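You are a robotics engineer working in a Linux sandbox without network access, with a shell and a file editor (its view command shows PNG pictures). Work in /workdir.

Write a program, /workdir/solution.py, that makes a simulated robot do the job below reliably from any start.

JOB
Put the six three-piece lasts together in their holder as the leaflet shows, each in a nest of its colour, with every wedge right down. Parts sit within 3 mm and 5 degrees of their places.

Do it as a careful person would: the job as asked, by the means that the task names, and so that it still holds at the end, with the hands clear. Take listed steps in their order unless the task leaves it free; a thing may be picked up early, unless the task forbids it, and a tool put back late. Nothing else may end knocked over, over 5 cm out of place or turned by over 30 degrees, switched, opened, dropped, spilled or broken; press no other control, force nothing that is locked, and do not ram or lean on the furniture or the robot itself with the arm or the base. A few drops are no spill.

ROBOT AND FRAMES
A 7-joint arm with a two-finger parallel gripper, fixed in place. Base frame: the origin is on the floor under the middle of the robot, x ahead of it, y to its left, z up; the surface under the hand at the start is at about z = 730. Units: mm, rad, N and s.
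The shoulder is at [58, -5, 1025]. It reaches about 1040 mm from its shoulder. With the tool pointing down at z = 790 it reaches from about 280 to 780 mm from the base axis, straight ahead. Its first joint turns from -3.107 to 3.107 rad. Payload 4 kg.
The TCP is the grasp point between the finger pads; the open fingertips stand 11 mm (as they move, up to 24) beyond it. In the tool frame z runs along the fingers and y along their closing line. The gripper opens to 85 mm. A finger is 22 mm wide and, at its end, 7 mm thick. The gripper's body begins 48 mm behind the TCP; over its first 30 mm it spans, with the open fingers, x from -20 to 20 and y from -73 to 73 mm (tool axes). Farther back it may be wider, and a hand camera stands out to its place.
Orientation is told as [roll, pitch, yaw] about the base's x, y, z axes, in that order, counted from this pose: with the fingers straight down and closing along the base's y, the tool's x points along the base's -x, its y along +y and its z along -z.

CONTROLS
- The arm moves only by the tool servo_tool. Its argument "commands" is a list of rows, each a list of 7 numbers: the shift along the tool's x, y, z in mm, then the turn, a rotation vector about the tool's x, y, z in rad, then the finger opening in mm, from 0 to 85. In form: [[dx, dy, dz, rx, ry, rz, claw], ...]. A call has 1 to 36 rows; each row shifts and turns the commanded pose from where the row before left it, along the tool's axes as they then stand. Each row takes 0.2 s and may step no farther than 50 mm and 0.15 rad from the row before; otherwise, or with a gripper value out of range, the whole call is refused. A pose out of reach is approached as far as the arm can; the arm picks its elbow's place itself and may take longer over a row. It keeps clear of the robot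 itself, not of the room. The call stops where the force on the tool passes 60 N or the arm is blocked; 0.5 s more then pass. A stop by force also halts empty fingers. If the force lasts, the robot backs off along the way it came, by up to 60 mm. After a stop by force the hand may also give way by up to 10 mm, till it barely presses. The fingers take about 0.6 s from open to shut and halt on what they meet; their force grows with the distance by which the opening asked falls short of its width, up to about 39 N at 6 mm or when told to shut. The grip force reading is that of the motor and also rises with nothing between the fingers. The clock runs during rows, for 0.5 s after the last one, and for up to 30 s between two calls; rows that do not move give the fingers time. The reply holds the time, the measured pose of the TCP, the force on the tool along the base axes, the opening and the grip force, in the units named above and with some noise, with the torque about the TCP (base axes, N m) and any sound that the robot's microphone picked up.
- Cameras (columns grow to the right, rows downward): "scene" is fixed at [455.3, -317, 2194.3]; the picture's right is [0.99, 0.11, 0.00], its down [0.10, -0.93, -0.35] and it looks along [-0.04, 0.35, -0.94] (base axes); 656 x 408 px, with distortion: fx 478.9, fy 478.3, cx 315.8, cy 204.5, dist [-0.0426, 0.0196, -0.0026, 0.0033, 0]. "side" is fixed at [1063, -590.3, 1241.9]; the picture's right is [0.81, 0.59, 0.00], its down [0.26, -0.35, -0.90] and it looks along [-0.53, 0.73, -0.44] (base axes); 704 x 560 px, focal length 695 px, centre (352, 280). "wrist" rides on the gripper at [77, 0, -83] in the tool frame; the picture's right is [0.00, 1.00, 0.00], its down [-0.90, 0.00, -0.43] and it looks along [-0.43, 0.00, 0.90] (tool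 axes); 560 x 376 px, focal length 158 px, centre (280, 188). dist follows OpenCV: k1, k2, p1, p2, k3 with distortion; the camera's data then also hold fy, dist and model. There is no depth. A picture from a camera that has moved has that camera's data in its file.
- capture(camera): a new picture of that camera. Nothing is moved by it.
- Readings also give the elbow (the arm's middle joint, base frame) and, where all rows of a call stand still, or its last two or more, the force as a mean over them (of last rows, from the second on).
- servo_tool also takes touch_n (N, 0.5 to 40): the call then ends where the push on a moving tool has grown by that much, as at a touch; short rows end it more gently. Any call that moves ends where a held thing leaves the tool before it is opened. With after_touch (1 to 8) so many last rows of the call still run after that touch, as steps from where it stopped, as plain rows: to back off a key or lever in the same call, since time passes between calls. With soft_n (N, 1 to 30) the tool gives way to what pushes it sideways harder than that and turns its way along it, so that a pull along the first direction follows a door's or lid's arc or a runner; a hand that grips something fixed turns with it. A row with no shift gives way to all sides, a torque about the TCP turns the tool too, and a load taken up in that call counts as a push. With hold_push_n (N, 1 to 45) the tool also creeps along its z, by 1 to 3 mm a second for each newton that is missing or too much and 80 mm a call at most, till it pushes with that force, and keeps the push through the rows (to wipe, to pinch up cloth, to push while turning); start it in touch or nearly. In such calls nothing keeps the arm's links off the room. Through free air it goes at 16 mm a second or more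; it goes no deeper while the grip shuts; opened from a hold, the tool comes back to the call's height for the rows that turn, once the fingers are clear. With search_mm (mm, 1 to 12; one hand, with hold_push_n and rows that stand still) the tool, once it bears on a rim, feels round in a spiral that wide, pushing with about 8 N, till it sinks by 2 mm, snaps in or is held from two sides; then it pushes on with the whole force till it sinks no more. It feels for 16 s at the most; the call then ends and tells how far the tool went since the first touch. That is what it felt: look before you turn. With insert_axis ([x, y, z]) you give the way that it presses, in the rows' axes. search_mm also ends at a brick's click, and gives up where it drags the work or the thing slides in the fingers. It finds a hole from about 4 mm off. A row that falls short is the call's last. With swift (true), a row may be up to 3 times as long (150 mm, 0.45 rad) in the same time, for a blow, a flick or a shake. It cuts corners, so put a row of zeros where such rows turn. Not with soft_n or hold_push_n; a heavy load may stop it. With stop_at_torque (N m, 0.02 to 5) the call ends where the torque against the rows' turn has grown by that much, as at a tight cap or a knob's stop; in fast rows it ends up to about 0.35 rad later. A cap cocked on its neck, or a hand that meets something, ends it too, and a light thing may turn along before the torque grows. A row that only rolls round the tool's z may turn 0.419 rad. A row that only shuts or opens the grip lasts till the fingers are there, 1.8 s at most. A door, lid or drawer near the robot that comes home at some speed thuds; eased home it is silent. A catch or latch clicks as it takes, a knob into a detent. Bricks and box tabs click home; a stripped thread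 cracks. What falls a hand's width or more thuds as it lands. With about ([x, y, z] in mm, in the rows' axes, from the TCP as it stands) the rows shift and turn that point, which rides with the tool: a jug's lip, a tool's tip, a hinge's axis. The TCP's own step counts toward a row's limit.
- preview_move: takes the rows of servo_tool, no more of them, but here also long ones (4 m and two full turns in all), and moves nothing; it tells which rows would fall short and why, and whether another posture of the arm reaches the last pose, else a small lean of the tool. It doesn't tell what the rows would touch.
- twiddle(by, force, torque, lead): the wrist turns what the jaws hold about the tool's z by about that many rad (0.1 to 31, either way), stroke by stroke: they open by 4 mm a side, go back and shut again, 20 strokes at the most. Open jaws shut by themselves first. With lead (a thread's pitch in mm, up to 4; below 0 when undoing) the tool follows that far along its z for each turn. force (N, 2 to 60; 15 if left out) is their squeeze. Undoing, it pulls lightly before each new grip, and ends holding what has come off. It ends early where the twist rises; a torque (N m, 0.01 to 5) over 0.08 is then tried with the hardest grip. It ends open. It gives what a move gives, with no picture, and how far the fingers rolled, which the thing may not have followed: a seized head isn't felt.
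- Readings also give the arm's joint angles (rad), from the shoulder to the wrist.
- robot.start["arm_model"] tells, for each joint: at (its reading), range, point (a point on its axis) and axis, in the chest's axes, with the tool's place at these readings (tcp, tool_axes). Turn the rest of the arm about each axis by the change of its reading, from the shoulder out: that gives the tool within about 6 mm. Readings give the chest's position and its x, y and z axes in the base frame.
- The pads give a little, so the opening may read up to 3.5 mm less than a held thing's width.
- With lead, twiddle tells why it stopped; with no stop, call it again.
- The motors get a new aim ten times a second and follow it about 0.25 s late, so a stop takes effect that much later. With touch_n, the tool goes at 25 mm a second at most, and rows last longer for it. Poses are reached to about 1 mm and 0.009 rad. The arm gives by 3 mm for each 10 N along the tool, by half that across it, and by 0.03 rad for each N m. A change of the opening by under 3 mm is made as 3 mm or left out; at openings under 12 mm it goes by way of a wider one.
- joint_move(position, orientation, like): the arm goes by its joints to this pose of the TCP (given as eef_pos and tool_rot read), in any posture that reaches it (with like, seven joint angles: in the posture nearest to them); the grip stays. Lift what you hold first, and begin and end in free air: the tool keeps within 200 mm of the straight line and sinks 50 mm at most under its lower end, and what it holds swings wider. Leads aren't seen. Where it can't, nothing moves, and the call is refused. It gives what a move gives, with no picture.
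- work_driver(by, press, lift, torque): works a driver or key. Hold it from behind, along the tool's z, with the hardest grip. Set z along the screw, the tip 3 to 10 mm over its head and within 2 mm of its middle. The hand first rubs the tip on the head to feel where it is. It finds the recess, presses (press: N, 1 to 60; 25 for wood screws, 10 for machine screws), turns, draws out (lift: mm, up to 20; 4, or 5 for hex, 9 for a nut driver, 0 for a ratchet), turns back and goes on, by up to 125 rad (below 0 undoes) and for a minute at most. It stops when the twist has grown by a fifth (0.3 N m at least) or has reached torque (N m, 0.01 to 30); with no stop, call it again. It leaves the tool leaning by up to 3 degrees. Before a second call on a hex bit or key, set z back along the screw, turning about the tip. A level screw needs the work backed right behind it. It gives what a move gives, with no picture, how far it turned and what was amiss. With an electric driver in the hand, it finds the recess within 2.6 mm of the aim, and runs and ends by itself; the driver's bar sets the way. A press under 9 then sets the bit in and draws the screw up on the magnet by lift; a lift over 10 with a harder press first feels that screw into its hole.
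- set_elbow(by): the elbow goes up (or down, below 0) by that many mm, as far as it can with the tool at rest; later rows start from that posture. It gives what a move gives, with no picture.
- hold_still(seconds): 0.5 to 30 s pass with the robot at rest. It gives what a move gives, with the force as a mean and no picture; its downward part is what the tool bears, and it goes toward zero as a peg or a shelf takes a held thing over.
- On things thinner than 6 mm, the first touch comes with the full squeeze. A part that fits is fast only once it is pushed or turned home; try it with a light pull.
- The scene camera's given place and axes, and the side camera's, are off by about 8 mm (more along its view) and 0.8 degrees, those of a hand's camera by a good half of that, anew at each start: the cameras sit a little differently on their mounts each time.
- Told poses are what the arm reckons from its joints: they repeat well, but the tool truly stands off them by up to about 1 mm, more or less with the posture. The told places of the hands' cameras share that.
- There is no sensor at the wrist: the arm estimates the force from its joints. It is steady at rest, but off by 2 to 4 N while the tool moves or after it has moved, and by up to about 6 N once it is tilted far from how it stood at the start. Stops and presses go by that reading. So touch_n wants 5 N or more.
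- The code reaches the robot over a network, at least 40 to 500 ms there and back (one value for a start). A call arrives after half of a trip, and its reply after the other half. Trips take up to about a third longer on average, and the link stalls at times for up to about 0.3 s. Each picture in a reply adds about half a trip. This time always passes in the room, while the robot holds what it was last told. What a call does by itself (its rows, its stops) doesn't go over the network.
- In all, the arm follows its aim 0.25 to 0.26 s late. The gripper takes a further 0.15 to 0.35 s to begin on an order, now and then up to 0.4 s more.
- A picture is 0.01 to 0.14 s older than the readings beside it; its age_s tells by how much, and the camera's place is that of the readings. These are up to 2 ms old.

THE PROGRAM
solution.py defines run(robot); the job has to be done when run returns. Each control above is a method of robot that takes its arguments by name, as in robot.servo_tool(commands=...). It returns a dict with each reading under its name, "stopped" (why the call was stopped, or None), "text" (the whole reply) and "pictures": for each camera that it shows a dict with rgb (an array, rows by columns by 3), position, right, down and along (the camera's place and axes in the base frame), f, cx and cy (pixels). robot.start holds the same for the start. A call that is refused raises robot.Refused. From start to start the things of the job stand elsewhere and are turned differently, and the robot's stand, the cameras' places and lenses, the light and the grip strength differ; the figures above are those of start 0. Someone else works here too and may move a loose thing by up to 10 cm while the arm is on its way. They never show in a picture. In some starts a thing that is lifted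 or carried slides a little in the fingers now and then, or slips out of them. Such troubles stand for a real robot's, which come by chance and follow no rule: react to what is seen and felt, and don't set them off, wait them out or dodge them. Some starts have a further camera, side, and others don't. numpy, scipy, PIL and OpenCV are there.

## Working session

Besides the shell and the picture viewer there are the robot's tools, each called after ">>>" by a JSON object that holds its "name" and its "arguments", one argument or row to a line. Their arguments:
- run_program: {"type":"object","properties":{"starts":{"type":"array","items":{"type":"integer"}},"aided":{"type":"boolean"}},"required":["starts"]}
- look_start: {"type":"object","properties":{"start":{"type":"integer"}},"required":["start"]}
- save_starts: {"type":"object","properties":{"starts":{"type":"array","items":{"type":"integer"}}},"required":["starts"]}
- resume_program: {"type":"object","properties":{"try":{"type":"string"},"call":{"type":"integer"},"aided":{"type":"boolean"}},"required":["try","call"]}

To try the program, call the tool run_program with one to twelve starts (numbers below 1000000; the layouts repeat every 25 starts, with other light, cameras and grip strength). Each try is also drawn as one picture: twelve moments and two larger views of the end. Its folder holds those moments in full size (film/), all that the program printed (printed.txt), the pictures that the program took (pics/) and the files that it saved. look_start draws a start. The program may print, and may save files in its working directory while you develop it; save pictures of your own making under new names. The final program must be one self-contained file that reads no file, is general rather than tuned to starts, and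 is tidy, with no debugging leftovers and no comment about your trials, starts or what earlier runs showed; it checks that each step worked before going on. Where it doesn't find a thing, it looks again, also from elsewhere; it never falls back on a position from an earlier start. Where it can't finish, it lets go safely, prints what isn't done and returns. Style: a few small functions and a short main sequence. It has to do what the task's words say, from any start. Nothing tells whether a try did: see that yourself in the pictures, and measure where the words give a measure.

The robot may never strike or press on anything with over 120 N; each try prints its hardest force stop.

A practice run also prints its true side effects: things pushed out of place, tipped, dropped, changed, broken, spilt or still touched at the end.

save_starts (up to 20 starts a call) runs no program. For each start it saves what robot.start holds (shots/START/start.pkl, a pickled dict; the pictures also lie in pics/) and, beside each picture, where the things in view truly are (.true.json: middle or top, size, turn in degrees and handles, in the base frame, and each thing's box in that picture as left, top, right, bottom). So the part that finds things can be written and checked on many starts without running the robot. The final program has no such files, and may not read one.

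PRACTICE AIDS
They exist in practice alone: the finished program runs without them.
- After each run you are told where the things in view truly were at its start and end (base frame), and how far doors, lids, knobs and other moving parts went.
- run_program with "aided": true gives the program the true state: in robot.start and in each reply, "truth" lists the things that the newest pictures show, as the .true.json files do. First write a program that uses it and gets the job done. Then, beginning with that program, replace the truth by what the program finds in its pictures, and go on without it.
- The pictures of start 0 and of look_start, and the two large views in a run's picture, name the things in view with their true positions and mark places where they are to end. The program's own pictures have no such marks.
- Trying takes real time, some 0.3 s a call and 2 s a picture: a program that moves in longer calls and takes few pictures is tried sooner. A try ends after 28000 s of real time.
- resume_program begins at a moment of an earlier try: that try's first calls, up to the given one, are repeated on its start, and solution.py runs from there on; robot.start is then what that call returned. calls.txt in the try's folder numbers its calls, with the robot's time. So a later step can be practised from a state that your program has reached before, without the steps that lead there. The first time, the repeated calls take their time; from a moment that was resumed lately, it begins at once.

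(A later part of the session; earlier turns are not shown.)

```bash
cd /workdir && cat src/00_head.py src/05_dev.py src/10_shapes.py src/20_holder.py
```

```text
"""Puts six three-piece lasts together in their holder: the toes, then the heels, then the wedges.

Poses are 4x4 matrices in the base frame, in mm. The three pieces of a last share one frame:
its origin lies on the sole under the wedge, y points to the toe and z up.
"""
from collections import Counter
from dataclasses import dataclass
from functools import cache, cached_property
from itertools import islice, product

import cv2
import numpy as np
from numpy.linalg import inv, norm
from scipy import ndimage
from scipy.interpolate import CubicSpline
from scipy.spatial import ConvexHull, cKDTree
from scipy.spatial.transform import Rotation

GREEN, YELLOW, BLUE = range(3)
COLOURS = ("green", "yellow", "blue")
UP = np.array([0.0, 0.0, 1.0])


class Trouble(Exception):
    """A step did not work out."""


# ---------------------------------------------------------------- poses

def unit(v):
    return v / (norm(v, axis=-1, keepdims=True) + 1e-12)


def turn(axes, degrees):
    return Rotation.from_euler(axes, degrees, degrees=True).as_matrix()


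def frame(place=(0, 0, 0), axes=np.eye(3)):
    pose = np.eye(4)
    pose[:3, :3], pose[:3, 3] = axes, place
    return pose


def carry(pose, points):
    return points @ pose[:3, :3].T + pose[:3, 3]


def nudge(step, about=np.zeros(3)):
    """The motion that turns by the rotation vector step[3:] about a point and shifts by step[:3]."""
    axes = Rotation.from_rotvec(step[3:]).as_matrix()
    return frame(about + step[:3] - axes @ about, axes)


def raised(pose, height):
    return frame(UP * height) @ pose


def degrees_between(a, b):
    return np.degrees(Rotation.from_matrix(a[:3, :3].T @ b[:3, :3]).magnitude())


def bearing(v):
    return np.degrees(np.arctan2(v[1], v[0]))


def corners(low, high):
    return np.array(list(product(*zip(low, high))), float)


STAMP = lambda: ''
def NOTE(*a):
    def f(x):
        if isinstance(x, (list, tuple)): return '(' + ' '.join(map(f, x)) + ')'
        if isinstance(x, np.ndarray): return '[' + ' '.join('%.1f' % v for v in x.ravel()) + ']'
        return '%.2f' % x if isinstance(x, (float, np.floating)) else str(x)[:60]
    print(STAMP(), *map(f, a), file=open('notes.txt', 'a'))
# ---------------------------------------------------------------- the pieces

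SIZES = (0.874, 0.932, 1.0)
HEIGHT, GAP, TAPER = 58.7, 7.9, 0.049  # the cut faces lie at y = +-(GAP + TAPER * z)
GROOVE, TONGUE, KNOB = (4.9, 5.75), (4.45, 5.0), (7.0, 5.0, 14.5)
STATIONS = np.array([0, 0.18, 0.38, 0.57, 0.76, 0.92, 1, 0.92, 0.76, 0.57, 0.38, 0.18, 0])
# Level by level, for the largest size: z, the length from the cut face, and x at the stations along it.
RIGHT_TOE = np.array([
    (0, 73.6, 17.2, 20.4, 25.3, 24.9, 18.1, 7.5, -5.5, -18.4, -27.0, -28.6, -25.3, -21.3, -17.2),
    (2, 74.7, 18.8, 21.6, 26.4, 26.6, 18.3, 7.7, -5.4, -19.4, -27.6, -29.1, -25.9, -21.7, -18.7),
    (5, 74.8, 19.8, 22.6, 27.3, 27.1, 19.4, 8.4, -6.3, -20.8, -27.6, -29.4, -26.2, -21.8, -19.8),
    (10, 75.5, 20.2, 23.2, 27.8, 27.3, 19.2, 8.2, -7.1, -21.8, -26.4, -29.1, -26.2, -21.5, -20.3),
    (16, 72.2, 20.3, 23.2, 27.1, 26.6, 19.4, 8.4, -6.7, -20.2, -25.4, -27.6, -25.3, -21.3, -20.3),
    (23, 62.0, 20.9, 22.8, 25.3, 25.0, 19.9, 8.7, -5.5, -17.0, -22.4, -24.6, -23.7, -21.3, -20.9),
    (31.4, 43.7, 21.6, 21.9, 22.3, 22.1, 18.5, 8.6, -3.7, -12.8, -18.1, -20.4, -21.3, -21.6, -21.6),
    (37, 36.1, 19.4, 18.2, 18.0, 18.0, 15.6, 7.7, -2.7, -11.0, -15.6, -17.9, -18.8, -19.4, -19.4),
    (43, 28.7, 17.0, 14.7, 14.4, 14.0, 12.5, 6.8, -1.8, -9.3, -13.1, -15.1, -16.4, -16.9, -17.0),
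    (50, 24.1, 14.3, 13.3, 13.4, 11.4, 9.9, 5.9, -0.8, -7.4, -10.7, -12.8, -14.1, -14.5, -14.3),
    (56, 20.8, 13.0, 12.7, 12.5, 10.1, 8.4, 5.5, -0.1, -6.3, -9.2, -11.1, -12.4, -12.9, -13.0),
    (58.7, 19.0, 11.2, 11.0, 10.6, 9.8, 8.2, 5.4, 0.1, -5.5, -8.3, -9.9, -10.7, -11.1, -11.2)])
HALF_HEEL = np.array([
    (0, 41.1, 17.0, 18.4, 18.4, 17.1, 14.0, 8.2), (2, 41.8, 18.7, 19.6, 19.8, 18.6, 15.4, 9.1),
    (5, 42.9, 19.8, 20.7, 20.9, 19.5, 16.5, 10.9), (12, 43.7, 20.2, 21.2, 21.5, 20.3, 17.1, 11.4),
    (21, 43.2, 20.6, 21.6, 21.6, 20.3, 17.2, 11.3), (31.4, 40.5, 21.7, 21.7, 21.3, 20.1, 17.2, 11.1),
    (40, 37.2, 18.2, 18.6, 18.2, 17.1, 14.8, 9.7), (50, 33.7, 14.4, 15.0, 14.7, 13.8, 12.0, 7.9),
    (56, 31.5, 13.0, 13.1, 12.8, 12.1, 10.6, 7.4), (58.7, 29.7, 11.2, 11.0, 10.8, 10.3, 9.1, 6.2)])


def subdivide(counts):
    """Cuts segments into pieces: for each piece, its segment and where along it its middle lies."""
    which = np.repeat(np.arange(len(counts)), counts)
    first = np.repeat(np.cumsum(counts) - counts, counts)
    return which, (np.arange(len(which)) - first + 0.5) / counts[which]


def loft(rings, cap):
    """Corners and triangles of the solid through rings that run anticlockwise, from the lowest up."""
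    levels, count = np.shape(rings)[:2]
    faces = [face[::-1] for face in cap] + [np.add(face, (levels - 1) * count) for face in cap]
    for level, j in product(range(levels - 1), range(count)):
        a, b = level * count + j, level * count + (j + 1) % count
        c, d = a + count, b + count
        faces += [(a, b, d), (a, d, c)] if j < count // 2 else [(a, b, c), (b, d, c)]
    return np.reshape(rings, (-1, 3)), np.array(faces)


def grooved_piece(table, size):
    """A toe, or a heel turned round: a stack of outlines that begin and end at the groove."""
    half, depth = GROOVE
    smooth = CubicSpline(np.arange(13), np.eye(13))(np.linspace(0, 12, 25))
    rings = []
    for z, length, *xs in table * size:
        x = np.r_[half, half, smooth @ xs, -half, -half]
        y = np.r_[depth, 0, smooth @ STATIONS * length, 0, depth] + GAP * size + TAPER * z
        rings.append(np.c_[x, y, np.full(29, z)])
    cap = [(0, j, j + 1) for j in range(1, 14)] + [(0, 14, 28)] + [(28, j, j + 1) for j in range(14, 27)]
    return loft(rings, cap)


def wedge_body(size):
    top, (half, depth) = 58.0 * size, TONGUE
    levels = [(0, 17.1, 3, 0.01), (2.79, 19.9, 3, 0.01), (2.8, 19.9, 3, 2.5), (9, 20.4, half, depth),
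              (30.6 * size, 21.75, half, depth), (top - 2.8, 12.5, half, depth), (top, 11.2, half, depth)]
    rings = []
    for z, width, x, out in levels:
        y = GAP * size + TAPER * z
        side = np.array([(x, -y - out), (x, -y), (width * size, -y), (width * size, y), (x, y), (x, y + out)])
        rings.append(np.c_[np.r_[side, -side], np.full(12, z)])
    cap = [(2, 3, 4), (2, 4, 1), (4, 5, 6), (4, 6, 7), (1, 4, 7)]
    return loft(rings, cap + [np.add(face, 6) % 12 for face in cap])


def wedge_knob(size):
    radius, *heights = KNOB
    circle = turn("z", np.arange(16)[:, None] * 22.5)[:, :, 0] * radius
    return loft([circle + UP * (58.0 * size + z) for z in heights], [(0, j, j + 1) for j in range(1, 15)])


def first_hit(rays, triangles):
    """How many of its lengths each ray from the origin runs till it enters the solid."""
    normals = np.cross(triangles[:, 1] - triangles[:, 0], triangles[:, 2] - triangles[:, 0])
    offsets = (normals * triangles[:, 0]).sum(1)
    triangles, normals, offsets = (a[offsets < 0] for a in (triangles, normals, offsets))
    sides = np.cross(triangles, triangles[:, [1, 2, 0]])
    within = (rays @ sides[:, 0].T <= 0) & (rays @ sides[:, 1].T <= 0) & (rays @ sides[:, 2].T <= 0)
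    return np.where(within, offsets / np.minimum(rays @ normals.T, -1e-12), np.inf).min(1)


class Shape:
    """The mesh of a left toe, right toe, heel or wedge of one colour, and what follows from it."""

    def __init__(self, name, colour):
        self.name, self.colour, self.kind = f"{COLOURS[colour]} {name}", colour, name.split()[-1]
        size = SIZES[colour]
        if name == "wedge":
            points, faces = wedge_body(size)
        elif name == "heel":
            points, faces = grooved_piece(np.c_[HALF_HEEL, 0 * HALF_HEEL[:, 0], -HALF_HEEL[:, :1:-1]], size)
            points = points * [-1, -1, 1]
        else:
            points, faces = grooved_piece(RIGHT_TOE if name == "right toe" else
                                          np.c_[RIGHT_TOE[:, :2], -RIGHT_TOE[:, :1:-1]], size)
        self.painted = len(points)  # the points after these belong to the steel knob
        volumes = np.linalg.det(points[faces]) / 6
        self.volume = volumes.sum()
        self.middle = volumes @ points[faces].sum(1) / 4 / self.volume
        if name == "wedge":
            knob, knob_faces = wedge_knob(size)
            points, faces = np.r_[points, knob], np.r_[faces, knob_faces + len(points)]
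        self.points, self.faces, triangles = points, faces, points[faces]
        spans = np.cross(triangles[:, 1] - triangles[:, 0], triangles[:, 2] - triangles[:, 0])
        self.normals = unit(spans)
        owner = {(face[i - 1], face[i]): k for k, face in enumerate(faces.tolist()) for i in range(3)}
        edges = np.array([(a, b, k, owner[b, a]) for (a, b), k in owner.items() if a < b])
        self.edges, self.edge_faces = edges[:, :2], edges[:, 2:]
        self.sharp = np.prod(self.normals[self.edge_faces], 1).sum(1) < 0.7
        areas = norm(spans, axis=1) / 2
        which = np.searchsorted(np.cumsum(areas), np.arange(5, areas.sum(), 10))
        blend = np.random.default_rng(0).dirichlet(np.ones(3), len(which))
        self.skin, self.skin_normals = np.einsum("ij,ijk->ik", blend, triangles[which]), self.normals[which]
        hull = ConvexHull(points)
        self.outer = points[hull.vertices]
        facets = points[hull.simplices]
        planes = hull.equations[np.argsort(-norm(np.cross(facets[:, 1] - facets[:, 0], facets[:, 2] - facets[:, 0]), axis=1))]
        self.planes = planes[np.unique(np.round(planes[:, :3] * 5), True, axis=0)[1]]  # of the hull's main facets

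    def resting(self, down):
        """The pose in which it lies on the origin with its steadiest facet near a direction of its own."""
        facing = self.planes[self.planes[:, :3] @ down > 0.8]
        *normal, offset = facing[(facing @ np.r_[self.middle, 1]).argmax()]
        axes = Rotation.align_vectors([-UP], [normal])[0].as_matrix()
        return frame(-axes @ self.middle * [1, 1, 0] - UP * offset, axes)

    def contour(self, local, f):
        """The visible outline and creases, with the piece at that pose in a camera's frame: points on
        them, their normals in the picture, whether the background lies beyond, and each one's length."""
        points = carry(local, self.points)
        front = ((self.normals @ local[:3, :3].T * points[self.faces[:, 0]]).sum(1) < 0)[self.edge_faces]
        drawn = np.flatnonzero((front[:, 0] != front[:, 1]) | (self.sharp & front[:, 0]))
        start, end = points[self.edges[drawn].T]
        run = (end[:, :2] / end[:, 2:] - start[:, :2] / start[:, 2:]) * f
        counts = np.ceil(norm(run, axis=1) / 3 + 1e-9).astype(int)
        which, share = subdivide(counts)
        spots = start[which] + (end - start)[which] * share[:, None]
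        normals = (unit(run)[:, ::-1] * np.where(front[drawn, :1], [-1, 1], [1, -1]))[which]
        rays, aside = spots / spots[:, 2:], np.c_[normals, 0 * share] / f
        near, far = np.split(first_hit(np.r_[rays + 0.02 * aside, rays + 2.5 * aside], points[self.faces]), 2)
        keep = (near > spots[:, 2] - 1) & (np.isinf(near) == np.isinf(far))
        outline = np.isinf(near) & (self.edges[drawn[which], 0] < self.painted)
        return spots[keep], normals[keep], outline[keep], (norm(run, axis=1) / counts)[which][keep]


shape_of = cache(Shape)
NAMES = ("left toe", "right toe", "heel", "wedge")
KINDS = ("toe", "heel", "wedge")  # in the leaflet's order
ABOUT_FACE = frame(axes=turn("z", 180))  # a wedge is the same either way round


def shape_for(kind, nest):
    """Nests 0, 2 and 4 are for left feet."""
    return shape_of(NAMES[nest % 2] if kind == "toe" else kind, nest // 2)


FULL_SET = Counter(shape_for(*place) for place in product(KINDS, range(6)))


@dataclass(eq=False)
class Piece:
    shape: Shape
    pose: np.ndarray
    match: float = 0.0  # the share of its outline that was found in the pictures

    @property
    def middle(self):
        return carry(self.pose, self.shape.middle)

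    @property
    def outer(self):
        return carry(self.pose, self.shape.outer)



# ---------------------------------------------------------------- the holder
# Its frame lies in the middle of the plate's top, with x along the row and y toward the toes.

HOLDER_Z, PITCH, RIM_Z, RIM_RADIUS = 755.0, 83.15, 2.3, 2.3
RIM = np.array([  # the middle line of the largest right nest's rim
    (0, -70.8), (6.6, -70.5), (12.3, -67.3), (17.2, -62.4), (21.3, -53.8), (23.5, -42.8), (28.1, 0.5),
    (31.2, 31.8), (29, 37.3), (24.5, 46.3), (16.4, 56.9), (9.5, 63.5), (4.8, 67.1), (-1.2, 69),
    (-6.4, 69.6), (-12.1, 69.4), (-17.3, 67.8), (-22.1, 64.6), (-25.8, 59.6), (-28.7, 53), (-30.2, 45.4),
    (-31.3, 31.8), (-28.1, 0.5), (-23.5, -42.8), (-21.3, -53.8), (-17.2, -62.4), (-12.3, -67.3), (-6.6, -70.5)])


@cache
def rim_line(nest):
    """Points and tangents along a rim, in the holder's frame. Nests 0, 2 and 4 are for left feet."""
    size = SIZES[nest // 2]
    outward = unit(np.roll(RIM, -1, 0) - np.roll(RIM, 1, 0))[:, ::-1] * [1, -1]
    line = (RIM * size + outward * 2.75 * (1 - size)) * [1 if nest % 2 else -1, 1]
    line = np.c_[line + [(nest - 2.5) * PITCH, 0], np.full(len(line), RIM_Z)]
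    steps = np.roll(line, -1, 0) - line
    which, share = subdivide(np.maximum(1, norm(steps, axis=1) // 4).astype(int))
    return line[which] + steps[which] * share[:, None], unit(steps)[which]


@cache
def rim_points(colour):
    return cKDTree(np.vstack([rim_line(nest)[0] for nest in (2 * colour, 2 * colour + 1)]))


def nest_pose(holder, nest):
    return holder @ frame(((nest - 2.5) * PITCH, -16.45 * SIZES[nest // 2], 0))


SLABS = np.array([  # low and high corners of the bench, the board, its lip and the plate
    ((-900, -600, -60), (900, 600, -25)), ((-441, -263, -60), (443, 123, -16)),
    ((-441, 109, -60), (443, 123, -4)), ((-258, -88, -60), (258, 88, 0))])


def floor_z(points, margin=0):
    """The height of what lies under points or within a margin of them, all in the holder's frame."""
    flat = points[..., None, :2]
    within = ((flat > SLABS[:, 0, :2] - margin) & (flat < SLABS[:, 1, :2] + margin)).all(-1)
    return np.where(within, SLABS[:, 1, 2], -60).max(-1)


def spot_holder(view):
    """The rough pose at which the coloured rims match a picture best, and how well they do."""
    cell, low = 4.0, np.array([-400.0, -1100.0])
    x, y = np.meshgrid(np.arange(400) * cell + low[0], np.arange(550) * cell + low[1])
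    pixels = view.project(np.dstack([x, y, np.full_like(x, HOLDER_Z)])).astype("f4")
    lines = cv2.morphologyEx(view.tints, cv2.MORPH_TOPHAT, np.ones((5, 5), "u1"))
    lines = cv2.remap(np.minimum(lines, 0.3), pixels, None, cv2.INTER_LINEAR)
    lines = cv2.GaussianBlur(lines, (0, 0), 1.0) - cv2.GaussianBlur(lines, (0, 0), 4.0)
    best = (0.0, None)
    for angle in range(0, 360, 3):
        stencil = np.zeros((135, 135, 3), "f4")
        for nest in range(6):
            i, j = np.round(rim_line(nest)[0] @ turn("z", angle)[:2].T / cell + 67).astype(int).T
            stencil[j, i, nest // 2] = 1
        match = cv2.matchTemplate(lines, stencil, cv2.TM_CCORR) / stencil.sum()
        _, score, _, at = cv2.minMaxLoc(match)
        if score > best[0]:
            best = (score, frame((*(low + (np.array(at) + 67) * cell), HOLDER_Z), turn("z", angle)))
    return best
```

```bash
cd /workdir && cat src/30_view.py src/35_find.py
```

```text
# ---------------------------------------------------------------- pictures

TINTS = np.array([(-0.7, 1, -0.3), (0.3, 0.7, -1), (-0.7, -0.3, 1)], "f4")  # of the log colours
BRIGHTNESS = (0, 40, 120, 190, 225, 250)
LEAST_TINT = ((0.36, 0.28, 0.34, 0.35, 0.22, 0.1), (0.6, 0.6, 0.72, 0.68, 0.36, 0.09), (0.22, 0.15, 0.24, 0.24, 0.17, 0.1))


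def paint_of(rgb):
    """For each pixel and colour, how sure it is (0 to 1) that the pixel shows that paint. Highlights are paler."""
    tints, brightness = np.log(rgb + 10) @ TINTS.T, rgb.max(-1)
    least = np.stack([np.interp(brightness, BRIGHTNESS, row) for row in LEAST_TINT], -1)
    hue_fits = (rgb + [4, 0, 0])[..., [1, 0, 2]] >= brightness[..., None]
    return (np.clip(2 * tints / least - 1.5, 0, 1) * hue_fits).astype("f4")


class View:
    """A picture with the pose of its camera (x right, y down, z ahead)."""

    def __init__(self, picture, mount=np.eye(4)):
        axes = np.stack([picture["right"], picture["down"], picture["along"]], 1)
        self.told = frame(picture["position"], Rotation.from_matrix(axes).as_matrix())
        self.camera = self.told @ mount
        self.rgb = np.asarray(picture["rgb"], "f4")
        self.f, self.middle = picture["f"], np.array([picture["cx"], picture["cy"]]) - 0.5
        self.tints = np.log(self.rgb + 10) @ TINTS.T
        self.paint = paint_of(cv2.GaussianBlur(self.rgb, (0, 0), 0.6))
        self.tool, self.claw = None, None

    def pixels(self, local):
        return local[..., :2] / np.maximum(local[..., 2:], 1) * self.f + self.middle

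    def project(self, points):
        return self.pixels(carry(inv(self.camera), points))

    def cover(self, solids, margin=0):
        """A mask of the convex solids, each given by its points."""
        mask = np.zeros(self.rgb.shape[:2], "u1")
        for points in solids:
            local = carry(inv(self.camera), points)
            local = local[local[:, 2] > 8]
            if len(local) > 2:
                cv2.fillConvexPoly(mask, cv2.convexHull(np.round(self.pixels(local)).astype("i4")), 1)
        return cv2.dilate(mask, np.ones((2 * margin + 1,) * 2, "u1")) > 0

    @cached_property
    def hand(self):
        """A mask of the fingers, their links and the palm."""
        pad, finger, knuckle = (corners(*box) for box in hand_boxes(self.claw)[:3])
        link = np.r_[knuckle, corners((-20, 4, -76), (20, 74, -70))]
        solids = [solid * [1, side, 1] for solid in (pad, finger, link) for side in (1, -1)]
        return self.cover([carry(self.tool, solid) for solid in solids + [corners((-38, -38, -66), (30, 38, -57))]], 2)

    def slopes(self, local, normals):
        """How far image points move along their normals for each mm that they move in the camera's frame."""
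        return np.c_[normals, -(normals * local[:, :2]).sum(1) / local[:, 2]] * self.f / local[:, 2:]


def look_up(image, pixels, outside=0):
    i, j = np.moveaxis(np.round(pixels).astype(int), -1, 0)
    inside = (i > 2) & (j > 2) & (i < image.shape[1] - 3) & (j < image.shape[0] - 3)
    return np.where(inside, image[j * inside, i * inside], outside)


def profiles(image, pixels, normals, steps):
    """The image's values across an edge: one row for each pixel, one column for each step."""
    across = pixels[:, None] + normals[:, None] * steps[:, None]
    along = (normals[:, ::-1] * [1, -1])[:, None]
    return sum(cv2.remap(image, (across + side * along).astype("f4"), None, cv2.INTER_LINEAR,
                         borderMode=cv2.BORDER_REPLICATE) for side in (-0.8, 0, 0.8)) / 3


def find_edges(view, pixels, normals, outline, colour, reach):
    """How far (px) from each pixel an edge is seen within its reach, and how sure that is."""
    rows, reach = np.arange(len(pixels)), np.maximum(reach, 1.5)[:, None]
    span = np.ceil(reach.max()) + 2
    steps = np.arange(-span, span + 0.1, 0.5)
    rgb, paint = (profiles(image, pixels, normals, steps) for image in (view.rgb, view.paint))
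    paint, logs, steps = paint[..., colour], np.log(rgb + 10), steps[4:-4]
    contrast = norm(logs[:, 2:-6] - logs[:, 6:-2], axis=2)
    contrast = np.clip((contrast - 0.06) / (contrast + 0.2), 0, 1)
    leaves_paint = np.clip(paint[:, :-8] - paint[:, 8:], 0, 1)
    strength = contrast * np.where(outline[:, None], 0.2 + leaves_paint, 0.6)
    best = (strength * np.exp(-(steps / reach) ** 2) * (np.abs(steps) <= reach)).argmax(1)
    change = unit((rgb[:, 8:] - rgb[:, :-8])[rows, best])
    slope = np.einsum("ijk,ik->ij", rgb[:, 5:-3] - rgb[:, 3:-5], change)
    peak = np.where(np.abs(steps - steps[best, None]) <= 1, slope, -np.inf).argmax(1)
    mass = np.maximum(slope - 0.3 * slope[rows, peak, None], 0) * (np.abs(steps - steps[peak, None]) <= 1) + 1e-9
    return mass @ steps / mass.sum(1), np.minimum(2 * strength[rows, best], 1)


class Fit:
    """Gathers what the edges of a thing say about its shift and its turn about a point, and about the camera's."""

    def __init__(self, about, reach):
        self.about, self.reach, self.rows, self.misses = about, reach, [], []
        self.found, self.shown, self.whole = np.zeros(2), np.zeros(2), 0.0  # px of creases and of outline

    def add(self, view, contour, colour, hidden):
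        """Adds the contour's points that are not hidden, by themselves or by the hand."""
        clear = ~look_up(view.hand, view.pixels(contour[0]), True)
        self.whole += contour[3][clear].sum()
        local, normals, outline, length = (a[clear & ~hidden] for a in contour)
        if len(local) == 0:
            return
        slopes = view.slopes(local, normals)
        miss, sure = find_edges(view, view.pixels(local), normals, outline, colour, self.reach * norm(slopes, axis=1))
        pull, lever = slopes @ view.camera[:3, :3].T, carry(view.camera, local) - self.about
        off = miss / np.maximum(norm(slopes, axis=1), 1)
        weight = np.sqrt(sure * length / 3 / (1 + (off / (0.3 * self.reach)) ** 2))
        self.rows.append(np.c_[pull, np.cross(lever, pull), -slopes, -np.cross(local, slopes)] * weight[:, None])
        self.misses.append(miss * weight)
        self.found += np.bincount(outline, sure * length * np.exp(-off ** 2), 2)
        self.shown += np.bincount(outline, length, 2)

    def step(self, trust, moved):
        """The next step. The rows of trust weigh all that has been moved against the edges."""
        count = len(moved)
        rows = np.vstack([np.diag(np.resize([0.2, 0.2, 0.2, 4, 4, 4], count)), trust] + [r[:, :count] for r in self.rows])
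        return np.linalg.solve(rows.T @ rows, rows.T @ np.concatenate([0 * moved, -trust @ moved] + self.misses))

    @property
    def match(self):
        return self.found @ (0.5, 1) / max(self.shown @ (0.5, 1), 30)


def rim_contour(view, holder, nest):
    """Both edges of a rim where they are seen steeply, in the form of Shape.contour."""
    line, tangents = rim_line(nest)
    local, tangents = carry(inv(view.camera) @ holder, line), tangents @ holder[:3, :3].T @ view.camera[:3, :3]
    keep = (unit(local) @ view.camera[2, :3] < -0.6) & (local[:, 2] > 30)
    local, tangents = np.r_[local[keep], local[keep]], np.r_[tangents[keep], -tangents[keep]]
    aside = unit(np.cross(tangents, local))
    return local + RIM_RADIUS * aside, unit(aside[:, :2]), np.ones(len(local), bool), np.full(len(local), 3.0)


def fit_holder(views, holder, pieces, reaches, trust):
    """Fits the holder's pose to the rims in pictures. If trust has twelve columns, the cameras are
    moved on their mount as well. Gives the holder, the change of the mount and the match."""
    masks = [view.cover([piece.outer for piece in pieces], 1) for view in views]
    cameras, moved = [view.camera for view in views], np.zeros(trust.shape[1])
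    for reach in reaches:
        fit = Fit(holder[:3, 3], reach)
        for (view, mask), nest in product(zip(views, masks), range(6)):
            contour = rim_contour(view, holder, nest)
            fit.add(view, contour, nest // 2, look_up(mask, view.pixels(contour[0]), True))
        step = fit.step(trust, moved)
        holder, moved = nudge(step[:6], fit.about) @ holder, moved + step
        mount = nudge(np.r_[moved, np.zeros(6)][6:12])
        for view, camera in zip(views, cameras):
            view.camera = camera @ mount
    return holder, mount, fit.match


# ---------------------------------------------------------------- finding the pieces

def entry(rays, planes):
    """How many of its lengths each ray from the origin runs till it enters a convex solid."""
    slopes = rays @ planes[:, :3].T + 1e-12
    crossings = -planes[:, 3] / slopes
    near, far = np.where(slopes < 0, crossings, 0).max(1), np.where(slopes > 0, crossings, np.inf).min(1)
    return np.where(near < far, near, np.inf)


def contour_among(view, piece, holder, others):
    """A piece's contour, and which of its points are hidden by other pieces or run along a rim of its colour.
    Where the same paint lies beyond the outline, that counts as a crease."""
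    local, normals, outline, length = piece.shape.contour(inv(view.camera) @ piece.pose, view.f)
    rays, aside = local / local[:, 2:], np.c_[normals, 0 * length] * 2.5 / view.f
    seat = inv(holder) @ view.camera
    toward = (rays + aside) @ seat[:3, :3].T
    on_plate = seat[:3, 3] + toward * (RIM_Z - seat[2, 3]) / np.minimum(toward[:, 2:], -0.01)
    hidden = outline & (rim_points(piece.shape.colour).query(on_plate)[0] < 5.5)
    sight = unit(piece.middle - view.camera[:3, 3])
    for other in others:
        if norm(np.cross(other.middle - view.camera[:3, 3], sight)) < 110:
            planes = other.shape.planes @ inv(other.pose) @ view.camera
            inner, outer = entry(rays - aside, planes), entry(rays + aside, planes)
            hidden |= np.minimum(inner, outer) < local[:, 2] + 3
            outline &= np.isinf(outer) | (other.shape.colour != piece.shape.colour)
    return (local, normals, outline, length), hidden


def good_views(views, spot, count=6):
    near = [view for view in views if norm(spot - view.camera[:3, 3]) < 330
            and carry(inv(view.camera), spot)[2] > 50 and not look_up(view.hand, view.project(spot), True)]
    return sorted(near, key=lambda view: norm(spot - view.camera[:3, 3]))[:count]


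def refine(piece, views, holder, others, reaches, trust=np.zeros((0, 6))):
    """The piece, moved to where its edges meet those in the pictures. The rows of trust weigh
    shifts and turns (about its middle) away from where it was thought to be."""
    piece, moved = Piece(piece.shape, piece.pose), np.zeros(6)
    for reach in reaches:
        fit = Fit(piece.middle, reach)
        for view in views:
            contour, hidden = contour_among(view, piece, holder, others)
            fit.add(view, contour, piece.shape.colour, hidden)
        step = fit.step(trust, moved)
        piece.pose, piece.match, moved = nudge(step, fit.about) @ piece.pose, fit.match, moved + step
        piece.fit = fit
    return piece


CELL, GRID_LOW, GRID_CELLS = 4.0, np.array([-680.0, -380.0, -46.0]), (340, 150, 42)


def carve(views, holder, known):
    """For each colour and cell over the bench, how well the pictures agree that there is such paint,
    other than that of the known pieces."""
    cells = np.moveaxis(np.indices(GRID_CELLS, "f4"), 0, -1) * CELL + GRID_LOW.astype("f4")
    room = (cells[..., 2] > floor_z(cells[:, :, :1]) + 2) & (cells[..., 2] < 80) & (np.abs(cells[..., 1] + 75) < 225)
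    room &= np.abs(cells[..., 0]) < 600
    points = carry(holder, cells[room]).astype("f4")
    ayes, votes = np.zeros((2, len(points), 3), "f4")
    for view in views:
        near = np.flatnonzero(norm(points - view.camera[:3, 3].astype("f4"), axis=1) < 330)
        pixels = view.project(points[near])
        clear = ~look_up(view.hand | view.cover([piece.outer for piece in known], 1), pixels, True)
        i, j = np.round(pixels[clear]).astype(int).T
        paint = view.paint[j, i]
        ayes[near[clear]] += paint
        votes[near[clear]] += 1 - paint.sum(1, keepdims=True) + paint  # other paint may merely stand in front
    solid = np.zeros((3, *GRID_CELLS), "f4")
    solid[:, room] = (np.clip((ayes / np.maximum(votes, 2.6) - 0.6) / 0.3, 0, 1)).T
    return solid


def cell_of(points):
    return np.round((points - GRID_LOW) / CELL).astype(int)


def wipe(solid, outer):
    """Takes a convex body, given by its points in the holder's frame, out of the carved cells."""
    low, high = np.maximum(cell_of(outer.min(0)) - 3, 0), np.minimum(cell_of(outer.max(0)) + 4, GRID_CELLS)
    cells = np.indices(np.maximum(high - low, 0)).reshape(3, -1).T + low
    planes = ConvexHull(outer).equations
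    solid[tuple(cells[((cells * CELL + GRID_LOW) @ planes[:, :3].T + planes[:, 3]).max(1) < 7].T)] = 0


@cache
def postures(upright):
    if upright:
        return turn("z", np.arange(0, 360, 10)[:, None])
    tilts = [(tilt, spin) for tilt in range(20, 181, 20)
             for spin in np.linspace(0, 360, 1 + int(17 * np.sin(np.radians(tilt))), endpoint=False)]
    return turn("ZXZ", [(yaw, *tilt) for tilt in tilts for yaw in range(0, 360, 20)])


def rough_poses(solid, spot, shape, upright, count):
    """The poses (holder's frame) near a spot at which the shape fills the carved cells best."""
    every = len(shape.skin) // 160
    skin, normals = shape.skin[::every] - shape.middle, shape.skin_normals[::every]
    probes, weights = np.r_[skin - 2 * normals, skin + 6 * normals], np.repeat([1, -1], len(skin)) / len(skin)
    shifts = np.array(list(product(range(-12, 13, 4), range(-12, 13, 4), [0]))) + np.r_[spot[:2], 0]
    shifts[:, 2] = floor_z(shifts)
    strides = np.array([GRID_CELLS[1] * GRID_CELLS[2], GRID_CELLS[2], 1])
    bases, rated = cell_of(shifts) @ strides, []
    for axes in postures(upright):
        lift = -UP * ((shape.outer - shape.middle) @ axes[2]).min()
        offsets = np.round((probes @ axes.T + lift) / CELL).astype(int) @ strides
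        scores = solid.take(bases[:, None] + offsets, mode="clip") @ weights
        rated.append((scores.max(), frame(shifts[scores.argmax()] + lift - axes @ shape.middle, axes)))
    chosen = []
    for score, pose in sorted(rated, key=lambda pair: -pair[0]):
        if len(chosen) < count and all(np.trace(pose[:3, :3].T @ other[:3, :3]) < 2.55 for _, other in chosen):
            chosen.append((score, pose))
    return chosen


def identify(solid, spot, colour, views, holder, others):
    """The piece that best explains the paint at a spot: one that stands, or else one that lies anyhow."""
    views, tried = good_views(views, carry(holder, spot)), []
    for upright, count in ((True, 2), (False, 6)):
        guesses = [(score, Piece(shape_of(name, colour), holder @ pose)) for name in NAMES
                   for score, pose in rough_poses(solid, spot, shape_of(name, colour), upright, count)]
        guesses.sort(key=lambda pair: -pair[0])
        fits = [refine(guess, views[:4], holder, others, (9, 7, 5, 4, 3)) for _, guess in guesses[:2 * count]]
        tried += [refine(fit, views, holder, others, (4, 3, 2, 1.5, 1.5)) for fit in sorted(fits, key=lambda fit: -fit.match)[:count]]
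        best = max(tried, key=lambda piece: piece.match)
        if best.match > 0.62:
            break
    return best


def find_pieces(views, holder, known):
    """The pieces that the pictures show besides the known ones."""
    solids, found = carve(views, holder, known), []
    for colour, solid in enumerate(solids):
        for _ in range(10):
            density = ndimage.gaussian_filter(solid, 3, truncate=2.5)
            if density.max() < 0.33:
                break
            spot = np.array(np.unravel_index(density.argmax(), GRID_CELLS)) * CELL + GRID_LOW
            piece = identify(solid, spot, colour, views, holder, known + found)
            wipe(solid, spot + corners([-9] * 3, [9] * 3))
            if piece.match > 0.4:
                found.append(piece)
                wipe(solid, carry(inv(holder), piece.outer))
    return found
```

```bash
cd /workdir && cat src/40_arm.py src/50_grasp.py
```

```text
# ---------------------------------------------------------------- the arm

DOWN = np.diag([-1.0, 1.0, -1.0])
SHOULDER, UPPER_ARM, FOREARM, HAND = np.array([60.0, 0.0, 1025.0]), 421.0, 314.0, 310.0
STRETCH, OPEN = 722.0, 85.0
CAMERA = frame((77, 0, -83), turn("YZ", [-25.5, 90]))  # in the tool's frame
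CLEAR_Z = HOLDER_Z + 88  # nothing on the bench stands higher


def fingertip(claw):
    """How far the fingertips stand beyond the TCP."""
    return 11 + 53 * (np.sqrt(1 - ((claw / 2 - 4.9) / 57.15) ** 2) - 0.753)


def hand_boxes(claw):
    """Low and high corners in the tool's frame: pads, fingers, knuckles, linkage, palm, body and cameras."""
    tip, half = fingertip(claw), claw / 2
    finger = np.array([[(-11, half, tip - 25), (11, half + 8, tip)], [(-11, half, tip - 40), (11, half + 14, tip - 25)],
                       [(-20, half, -70), (20, half + 30, tip - 40)]])
    other = np.sort(finger * [1, -1, 1], 1)
    return np.r_[finger, other, [[(-20, -half, -70), (20, half, -48)], [(-20, -74, -100), (20, 74, min(-48, tip - 68))],
                                 [(-55, -38, -125), (98, 38, -85)], [(-40, -46, -172), (78, 46, -125)],
                                 [(-46, -46, -350), (46, 46, -172)]]]


@cache
def hand_corners(claw):
    return np.vstack([corners(*box) for box in hand_boxes(claw)])


def wrist(tool):
    return tool[..., :3, 3] - HAND * tool[..., :3, 2] - SHOULDER


def posture(tool):
    """The joint angles at which the arm holds the tool so, with its elbow up."""
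    x, y, z = wrist(tool)
    q1 = np.arctan2(y, x)
    q4 = np.arccos(np.clip((x * x + y * y + z * z - UPPER_ARM ** 2 - FOREARM ** 2) / (2 * UPPER_ARM * FOREARM), -1, 1))
    q2 = np.arctan2(np.hypot(x, y), z) - np.arctan2(FOREARM * np.sin(q4), UPPER_ARM + FOREARM * np.cos(q4))
    rest = Rotation.from_euler("ZY", [q1, q2 + q4]).as_matrix().T @ tool[:3, :3]
    q5, q6 = -np.arctan2(rest[1, 2], rest[0, 2]), np.arccos(np.clip(rest[2, 2], -1, 1))
    return np.array([q1, q2, 0, q4, q5, q6, np.arctan2(rest[2, 1], rest[2, 0])])


def reachable(tool):
    if not 290 < norm(wrist(tool)) < STRETCH or norm(wrist(tool)[:2]) < 190:
        return False
    q = posture(tool)
    return abs(q[4]) < 1.7 and 0.35 < q[5] < 1.9 and abs(q[6]) < 2.85


def within_reach(tool):
    """The tool, moved toward or away from the arm's axis if its wrist would be too far or too near."""
    out, height = wrist(tool) * [1, 1, 0], wrist(tool)[2]
    near, far = (np.sqrt(max(r * r - height * height, 190 ** 2)) for r in (290, STRETCH + 3))
    return frame(unit(out) * np.clip(norm(out), near, far) - out) @ tool


def swing(start, goal):
    """The rotation vector of the shortest turn from one direction to another."""
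    axis = np.cross(start, goal)
    return unit(axis) * np.arctan2(norm(axis), start @ goal)


def upright(tool):
    return nudge(np.r_[0, 0, 0, swing(tool[:3, 2], -UP)], tool[:3, 3]) @ tool


def glide(start, goal, count, extra_turn=0.0):
    """Poses on the straight way to a goal; the tool leans and rolls about its axis evenly."""
    step = np.r_[goal[:3, 3] - start[:3, 3], swing(start[:3, 2], goal[:3, 2])]
    roll = bearing((inv(nudge(step) @ start) @ goal)[:, 0]) + extra_turn
    return [nudge(share * step, start[:3, 3]) @ start @ frame(axes=turn("z", share * roll))
            for share in np.arange(1, count + 1) / count]


def line(start, goal, step, extra_turn=0.0):
    angle = degrees_between(start, goal)
    count = max(norm(goal[:3, 3] - start[:3, 3]) / step, angle / 7, (abs(extra_turn) - angle) / 6.5, 1)
    return glide(start, goal, int(np.ceil(count)), extra_turn)


def viewpoint(target, distance, roll=0.0, side=0.0):
    """A tool pose in reach from which the hand camera sees the target well clear of the fingers."""
    for lean in (0, -10, 10, -20, 20, 30, -30, 40, 50, 60, 70):
        axes = turn("ZYX", [bearing(target - SHOULDER), -lean, side]) @ turn("z", 180 + roll) @ DOWN
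        tool = frame(target - axes @ [70, 0, distance - 83], axes)
        tool = raised(tool, max(0, CLEAR_Z - lowest(tool, OPEN)))
        if reachable(tool):
            return tool
    return None


def lowest(tool, claw, load=np.zeros((0, 3))):
    return carry(tool, np.r_[hand_corners(round(claw)), load])[:, 2].min()


class Arm:
    """Moves the robot, and keeps track of the pose that it was last told to take."""

    def __init__(self, robot):
        self.robot, self.claw, self.mount = robot, OPEN, np.eye(4)
        self.aim = View(robot.start["pictures"]["wrist"]).told @ inv(CAMERA)
        self.bias = self.aim[:3, 3] - robot.start["eef_pos"]  # of the readings, against the camera's places
        self.read(robot.start)

    def read(self, reply):
        self.tool = frame(reply["eef_pos"] + self.bias, Rotation.from_euler("xyz", reply["tool_rot"]).as_matrix() @ DOWN)
        self.joints, self.width = np.array(reply["joint angles"]), reply["gripper_width"]
        self.force, self.stopped = np.array(reply["force"]), reply["stopped"]

    def look(self):
        view = View(self.robot.capture(camera="wrist")["pictures"]["wrist"], self.mount)
        view.tool, view.claw = view.told @ inv(CAMERA), self.width
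        self.bias, self.tool = self.bias + (view.tool - self.tool)[:3, 3] / 8, view.tool
        return view

    def follow(self, poses, **options):
        """Runs through the poses; tells whether it came to the end without a stop."""
        poses = [pose for start, goal in zip([self.aim] + poses, poses) for pose in line(start, goal, 48)]
        for first in range(0, len(poses), 36):
            rows, aim = [], self.aim
            for pose in poses[first:first + 36]:
                step, aim = inv(aim) @ pose, pose
                rows.append([*step[:3, 3], *Rotation.from_matrix(step[:3, :3]).as_rotvec(), self.claw])
            self.read(self.robot.servo_tool(commands=np.array(rows).tolist(), **options))
            gap, load = norm((self.tool - aim)[:3, 3]), norm(self.force)
            if self.stopped or gap > 4 + 1.5 * load or degrees_between(self.tool, aim) > 2 + load / 4:
                NOTE("stop", self.stopped, (self.tool - aim)[:3, 3], degrees_between(self.tool, aim), self.force, self.joints) if not options or not self.stopped else 0
                self.aim = self.tool
                return False
            self.aim = glide(aim, self.tool, 4)[0] if gap < 2.5 or load < 3 else aim
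        return True

    def move(self, goal, step=40.0, **options):
        return self.follow(line(self.aim, goal, step), **options)

    def grip(self, claw):
        self.claw = float(np.clip(claw, 0, OPEN))
        self.follow([self.aim])

    def way_to(self, goal, load, extra_turn=0.0):
        """Poses that lead up, over everything on the bench, and down to the goal. The tool makes
        wide turns upright, so that it never comes into line with the forearm."""
        def clear(pose):
            return raised(pose, max(0, CLEAR_Z - lowest(pose, self.width, load)))

        top, above = clear(self.aim), clear(goal)
        way = line(top, above, 36)
        if extra_turn or degrees_between(top, above) > 35:
            first, last = (within_reach(clear(upright(pose))) for pose in (top, above))
            way = line(top, first, 36) + line(first, last, 36, extra_turn) + line(last, above, 36)
        way = [within_reach(clear(pose)) for pose in way]
        if top[2, 3] > self.aim[2, 3] + 1:
            way = line(self.aim, top, 40) + [top] + way
        if above[2, 3] > goal[2, 3] + 1:
            way += [above] + line(above, goal, 25)
        rolls = np.unwrap([self.joints[6]] + [posture(pose)[6] for pose in way])
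        turns = round((rolls[-1] - posture(goal)[6]) / (2 * np.pi))  # the last joint cannot go all round
        return self.way_to(goal, load, 360.0 * turns) if turns and not extra_turn else way + [goal]

    def unwind(self):
        """Goes back to the pose and the posture that the arm had at the start."""
        start = self.robot.start
        NOTE("unwind", self.joints)
        self.follow([raised(self.aim, 100), frame(start["eef_pos"], self.aim[:3, :3])])
        self.read(self.robot.joint_move(position=start["eef_pos"], orientation=start["tool_rot"], like=start["joint angles"]))
        self.aim = self.tool

    def travel(self, goal, load=np.zeros((0, 3))):
        """Tells whether the goal was reached. If the arm is or gets wound up, it starts afresh."""
        if self.joints[5] > 0 and abs(self.joints[2]) < 1.4:
            arrived = self.follow(self.way_to(goal, load))
            if arrived or self.stopped:
                return arrived
        self.unwind()
        return self.follow(self.way_to(goal, load))


# ---------------------------------------------------------------- planning grasps

@dataclass
class Grasp:
    tool: np.ndarray  # in the piece's frame
    width: float
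    opening: float
    cost: float


def pad_contacts(skin, x, tip, shrink=0.0):
    """For pads centred on x with their ends at tip: where they meet the skin from either side."""
    covered = (np.abs(skin[:, 0] - x[:, None]) < 11 - shrink) & (np.abs(skin[:, 2] - tip[:, None] + 18) < 18 - shrink)
    for side in (1, -1):
        heights = np.where(covered, side * skin[:, 1], -99)
        top = heights.max(1)
        patch = np.exp((heights - top[:, None]) * 2)
        yield top, patch @ skin[:, ::2] / patch.sum(1, keepdims=True)


def grasps_along(shape, axes, centre, by_knob):
    """The sound grasps near a point of the piece with the tool's axes given, the best first."""
    skin, weight = (shape.skin - centre) @ axes, (shape.middle - centre) @ axes
    x, tip = np.array(list(product([0] if by_knob else range(-12, 13, 4), np.arange(2, 22, 1 if by_knob else 2)))).T
    (right, on_right), (left, on_left) = pad_contacts(skin, x, tip)
    width, contact = right + left, (on_right + on_left) / 2
    slope = (width - sum(top for top, _ in pad_contacts(skin, x, tip, 3))) / 6
    skew = norm(on_right - on_left, axis=1) / np.maximum(width, 1)
    off_pad = norm((contact - np.c_[x, tip - 12]) * [1, 0.5], axis=1)
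    cost = 30 * slope + 30 * np.maximum(skew - 0.1, 0) + 0.25 * off_pad
    cost += 0 if by_knob else 0.15 * norm(contact - weight[::2], axis=1)
    for k in np.argsort(cost):
        middle = (right[k] - left[k]) / 2
        opening = 34.0 if by_knob else min(2 * np.abs(skin[:, 1] - middle).max() + 14, OPEN)
        place = np.array([x[k], middle, tip[k] - fingertip(np.clip(width[k], 0, OPEN))])
        if cost[k] < 16 and 12 < width[k] < (17 if by_knob else opening - 7):
            if not touches(skin - place, width[k] + 1, 0)[2:].any():
                yield Grasp(frame(centre + axes @ place, axes), width[k], opening, cost[k])


def touches(points, claw, margin):
    """Which of the hand's boxes hold any of the points (tool's frame)."""
    boxes = hand_boxes(claw)
    points = points[(np.abs(points[:, 0] - 22) < 82) & (np.abs(points[:, 1]) < 80) & (points[:, 2] < 30)]
    return ((points > boxes[:, :1] - margin) & (points < boxes[:, 1:] + margin)).all(2).any(1)


@cache
def grasp_axes(azimuth, pitch):
    """The tool's axes when it closes at an azimuth from the piece's x and leans by a pitch from its top."""
    return turn("ZY", [azimuth - 90, pitch]) @ DOWN


@cache
def grasps_of(shape, azimuth, pitch, by_knob):
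    centre = UP * (shape.points[:, 2].max() - 5) if by_knob else shape.middle
    return list(grasps_along(shape, grasp_axes(azimuth, pitch), centre, by_knob))


def backed_off(tool, height):
    """The tool, drawn upward along its pads."""
    return frame(unit(UP - tool[:3, 1] * tool[2, 1]) * height) @ tool


def lean_of(tool):
    return np.degrees(np.arccos(np.clip(-tool[2, 2], -1, 1)))


def handy(tool):
    """Whether the tool leans no more than it may, with its pads nearly upright and its wrist not far out of reach."""
    return lean_of(tool) < 67 and abs(tool[2, 1]) < 0.4 and norm(wrist(tool)) < STRETCH + 40


def awkwardness(tool):
    q = np.abs(posture(tool))
    return lean_of(tool) / 10 + 2 * q[4] + 3 * max(q[6] - 2.2, 0) + 20 * abs(tool[2, 1])


class Planner:
    """Finds grasps by which a piece can be taken from among the others and set down where it is wanted."""

    def __init__(self, holder, piece, others):
        self.holder, self.piece, self.shape = holder, piece, piece.shape
        if piece.shape.kind == "wedge" and piece.pose[:2, 1] @ piece.middle[:2] < 0:
            piece.pose = piece.pose @ ABOUT_FACE
        self.points = np.vstack([carry(other.pose, np.r_[other.shape.skin[::3], other.shape.outer]) for other in others]
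                                + [np.zeros((1, 3))])
        self.others = cKDTree(self.points)

    def above_floor(self, tool, grasp):
        hand = carry(inv(self.holder) @ tool, np.r_[hand_corners(round(grasp.width)), hand_corners(round(grasp.opening))])
        floor = floor_z(hand, 6)
        before_leaflet = hand[:, 1] < 150 + 0.45 * np.maximum(hand[:, 2] - 26, 0)
        return (before_leaflet & (hand[:, 2] > np.where(floor == 0, 7, floor + 3))).all()

    def can_use(self, pose, grasp):
        tool = pose @ grasp.tool
        if not (self.above_floor(tool, grasp) and reachable(tool)):
            return False
        if abs(posture(tool)[6] - posture(within_reach(upright(tool)))[6]) > np.pi:
            return False
        if norm(wrist(raised(tool, CLEAR_Z - carry(pose, self.shape.outer)[:, 2].min()))) > STRETCH + 3:
            return False
        near = self.points[self.others.query_ball_point(tool[:3, 3], 330)]
        return not any(touches(carry(inv(backed_off(tool, height)), near), grasp.opening, 2.5).any() for height in (0, 20, 45))

    def options(self, poses, azimuths, pitches, by_knob=False):
        """The grasps that work with the piece at each of the poses, with their costs, the best first."""
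        ways, used = [], set()
        for key in product(azimuths, pitches):
            tools = [pose @ frame(self.shape.middle, grasp_axes(*key)) for pose in poses]
            if all(map(handy, tools)):
                cost = abs((key[0] + 45) % 90 - 45) / 15 + sum(map(awkwardness, tools))
                grasps = (grasp for grasp in grasps_of(self.shape, *key, by_knob)
                          if all(self.above_floor(pose @ grasp.tool, grasp) for pose in poses))
                ways += [(cost + grasp.cost, key, grasp) for grasp in islice(grasps, 0, 9, 4)]
        for cost, key, grasp in sorted(ways, key=lambda way: way[0]):
            if key not in used and all(self.can_use(pose, grasp) for pose in poses):
                used.add(key)
                yield cost, grasp

    def into_nest(self, pose, nest):
        """The cost and the grasp for setting the piece into its nest: across its width, the camera over the toe."""
        wedge = self.shape.kind == "wedge"
        azimuths = range(-30, 31, 15) if wedge else [0]
        return next(self.options([pose, nest_pose(self.holder, nest)], azimuths, range(-20, 41, 5), wedge), None)

    def free_spots(self, away):
        """Places on level ground with the most room around them, near the arm and that far from the piece."""
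        local = np.array(list(product(range(-480, 481, 20), range(-220, 61, 20), [0])), float)
        local[:, 2] = floor_z(local)
        spots = carry(self.holder, local[(floor_z(local, 50) == floor_z(local, -50)) & (local[:, 2] < -10)])
        room = self.others.query(spots + UP * 25)[0] * (norm(spots - self.piece.middle, axis=1) > away)
        merit = np.minimum(room, 95) - np.maximum(np.abs(norm(spots[:, :2], axis=1) - 570) - 80, 0) / 3
        chosen = []
        for k in np.argsort(-merit):
            if room[k] > 52 and len(chosen) < 5 and all(norm(spots[k] - other) > 60 for other in chosen):
                chosen.append(spots[k])
        return chosen

    def placings(self, takes, down, away):
        """Poses on free spots with a side of the piece down, each with the best grasp among the takes."""
        ways, used, rest = [], set(), self.shape.resting(down)
        for key in product(map(tuple, self.free_spots(away)), range(-180, 180, 30)):
            spot, yaw = key
            pose = frame(spot, turn("z", bearing(spot) - 90 + yaw)) @ rest
            ways += [(cost + abs(yaw) / 50 * rest[2, 2] + awkwardness(pose @ grasp.tool), key, grasp, pose)
                     for cost, grasp in takes if handy(pose @ grasp.tool)]
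        for _, key, grasp, pose in sorted(ways, key=lambda way: way[0]):
            if key not in used and self.can_use(pose, grasp):
                used.add(key)
                yield grasp, pose

    def onto_feet(self, pose, nest, away):
        by_knob = self.shape.kind == "wedge" and pose[2, 2] > 0.8
        takes = list(islice(self.options([pose], range(0, 360, 10), range(-65, 66, 5), by_knob), 60))
        return next((way for way in self.placings(takes, -UP, away) if nest is None or self.into_nest(way[1], nest)), None)

    def via_free_spot(self, nest):
        """A grasp, and a pose on a free spot from which the piece can go on to a nest; with no nest, one out of
        the way. A piece that cannot be stood up from where it lies is first laid down better."""
        pose, away = self.piece.pose, 120 if nest is None else 0
        way = self.onto_feet(pose, nest, away)
        if way or pose[2, 2] > 0.8:
            return way
        takes = list(islice(self.options([pose], range(0, 360, 10), range(-180, 180, 10)), 60))
        sides = [-pose[2, :3], (1, 0, 0), (-1, 0, 0), (0, 1, 0), (0, -1, 0)]
        return next((way for down in sides for way in islice(self.placings(takes, down, away), 12)
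                     if nest is None or self.onto_feet(way[1], nest, 0)), None)
```

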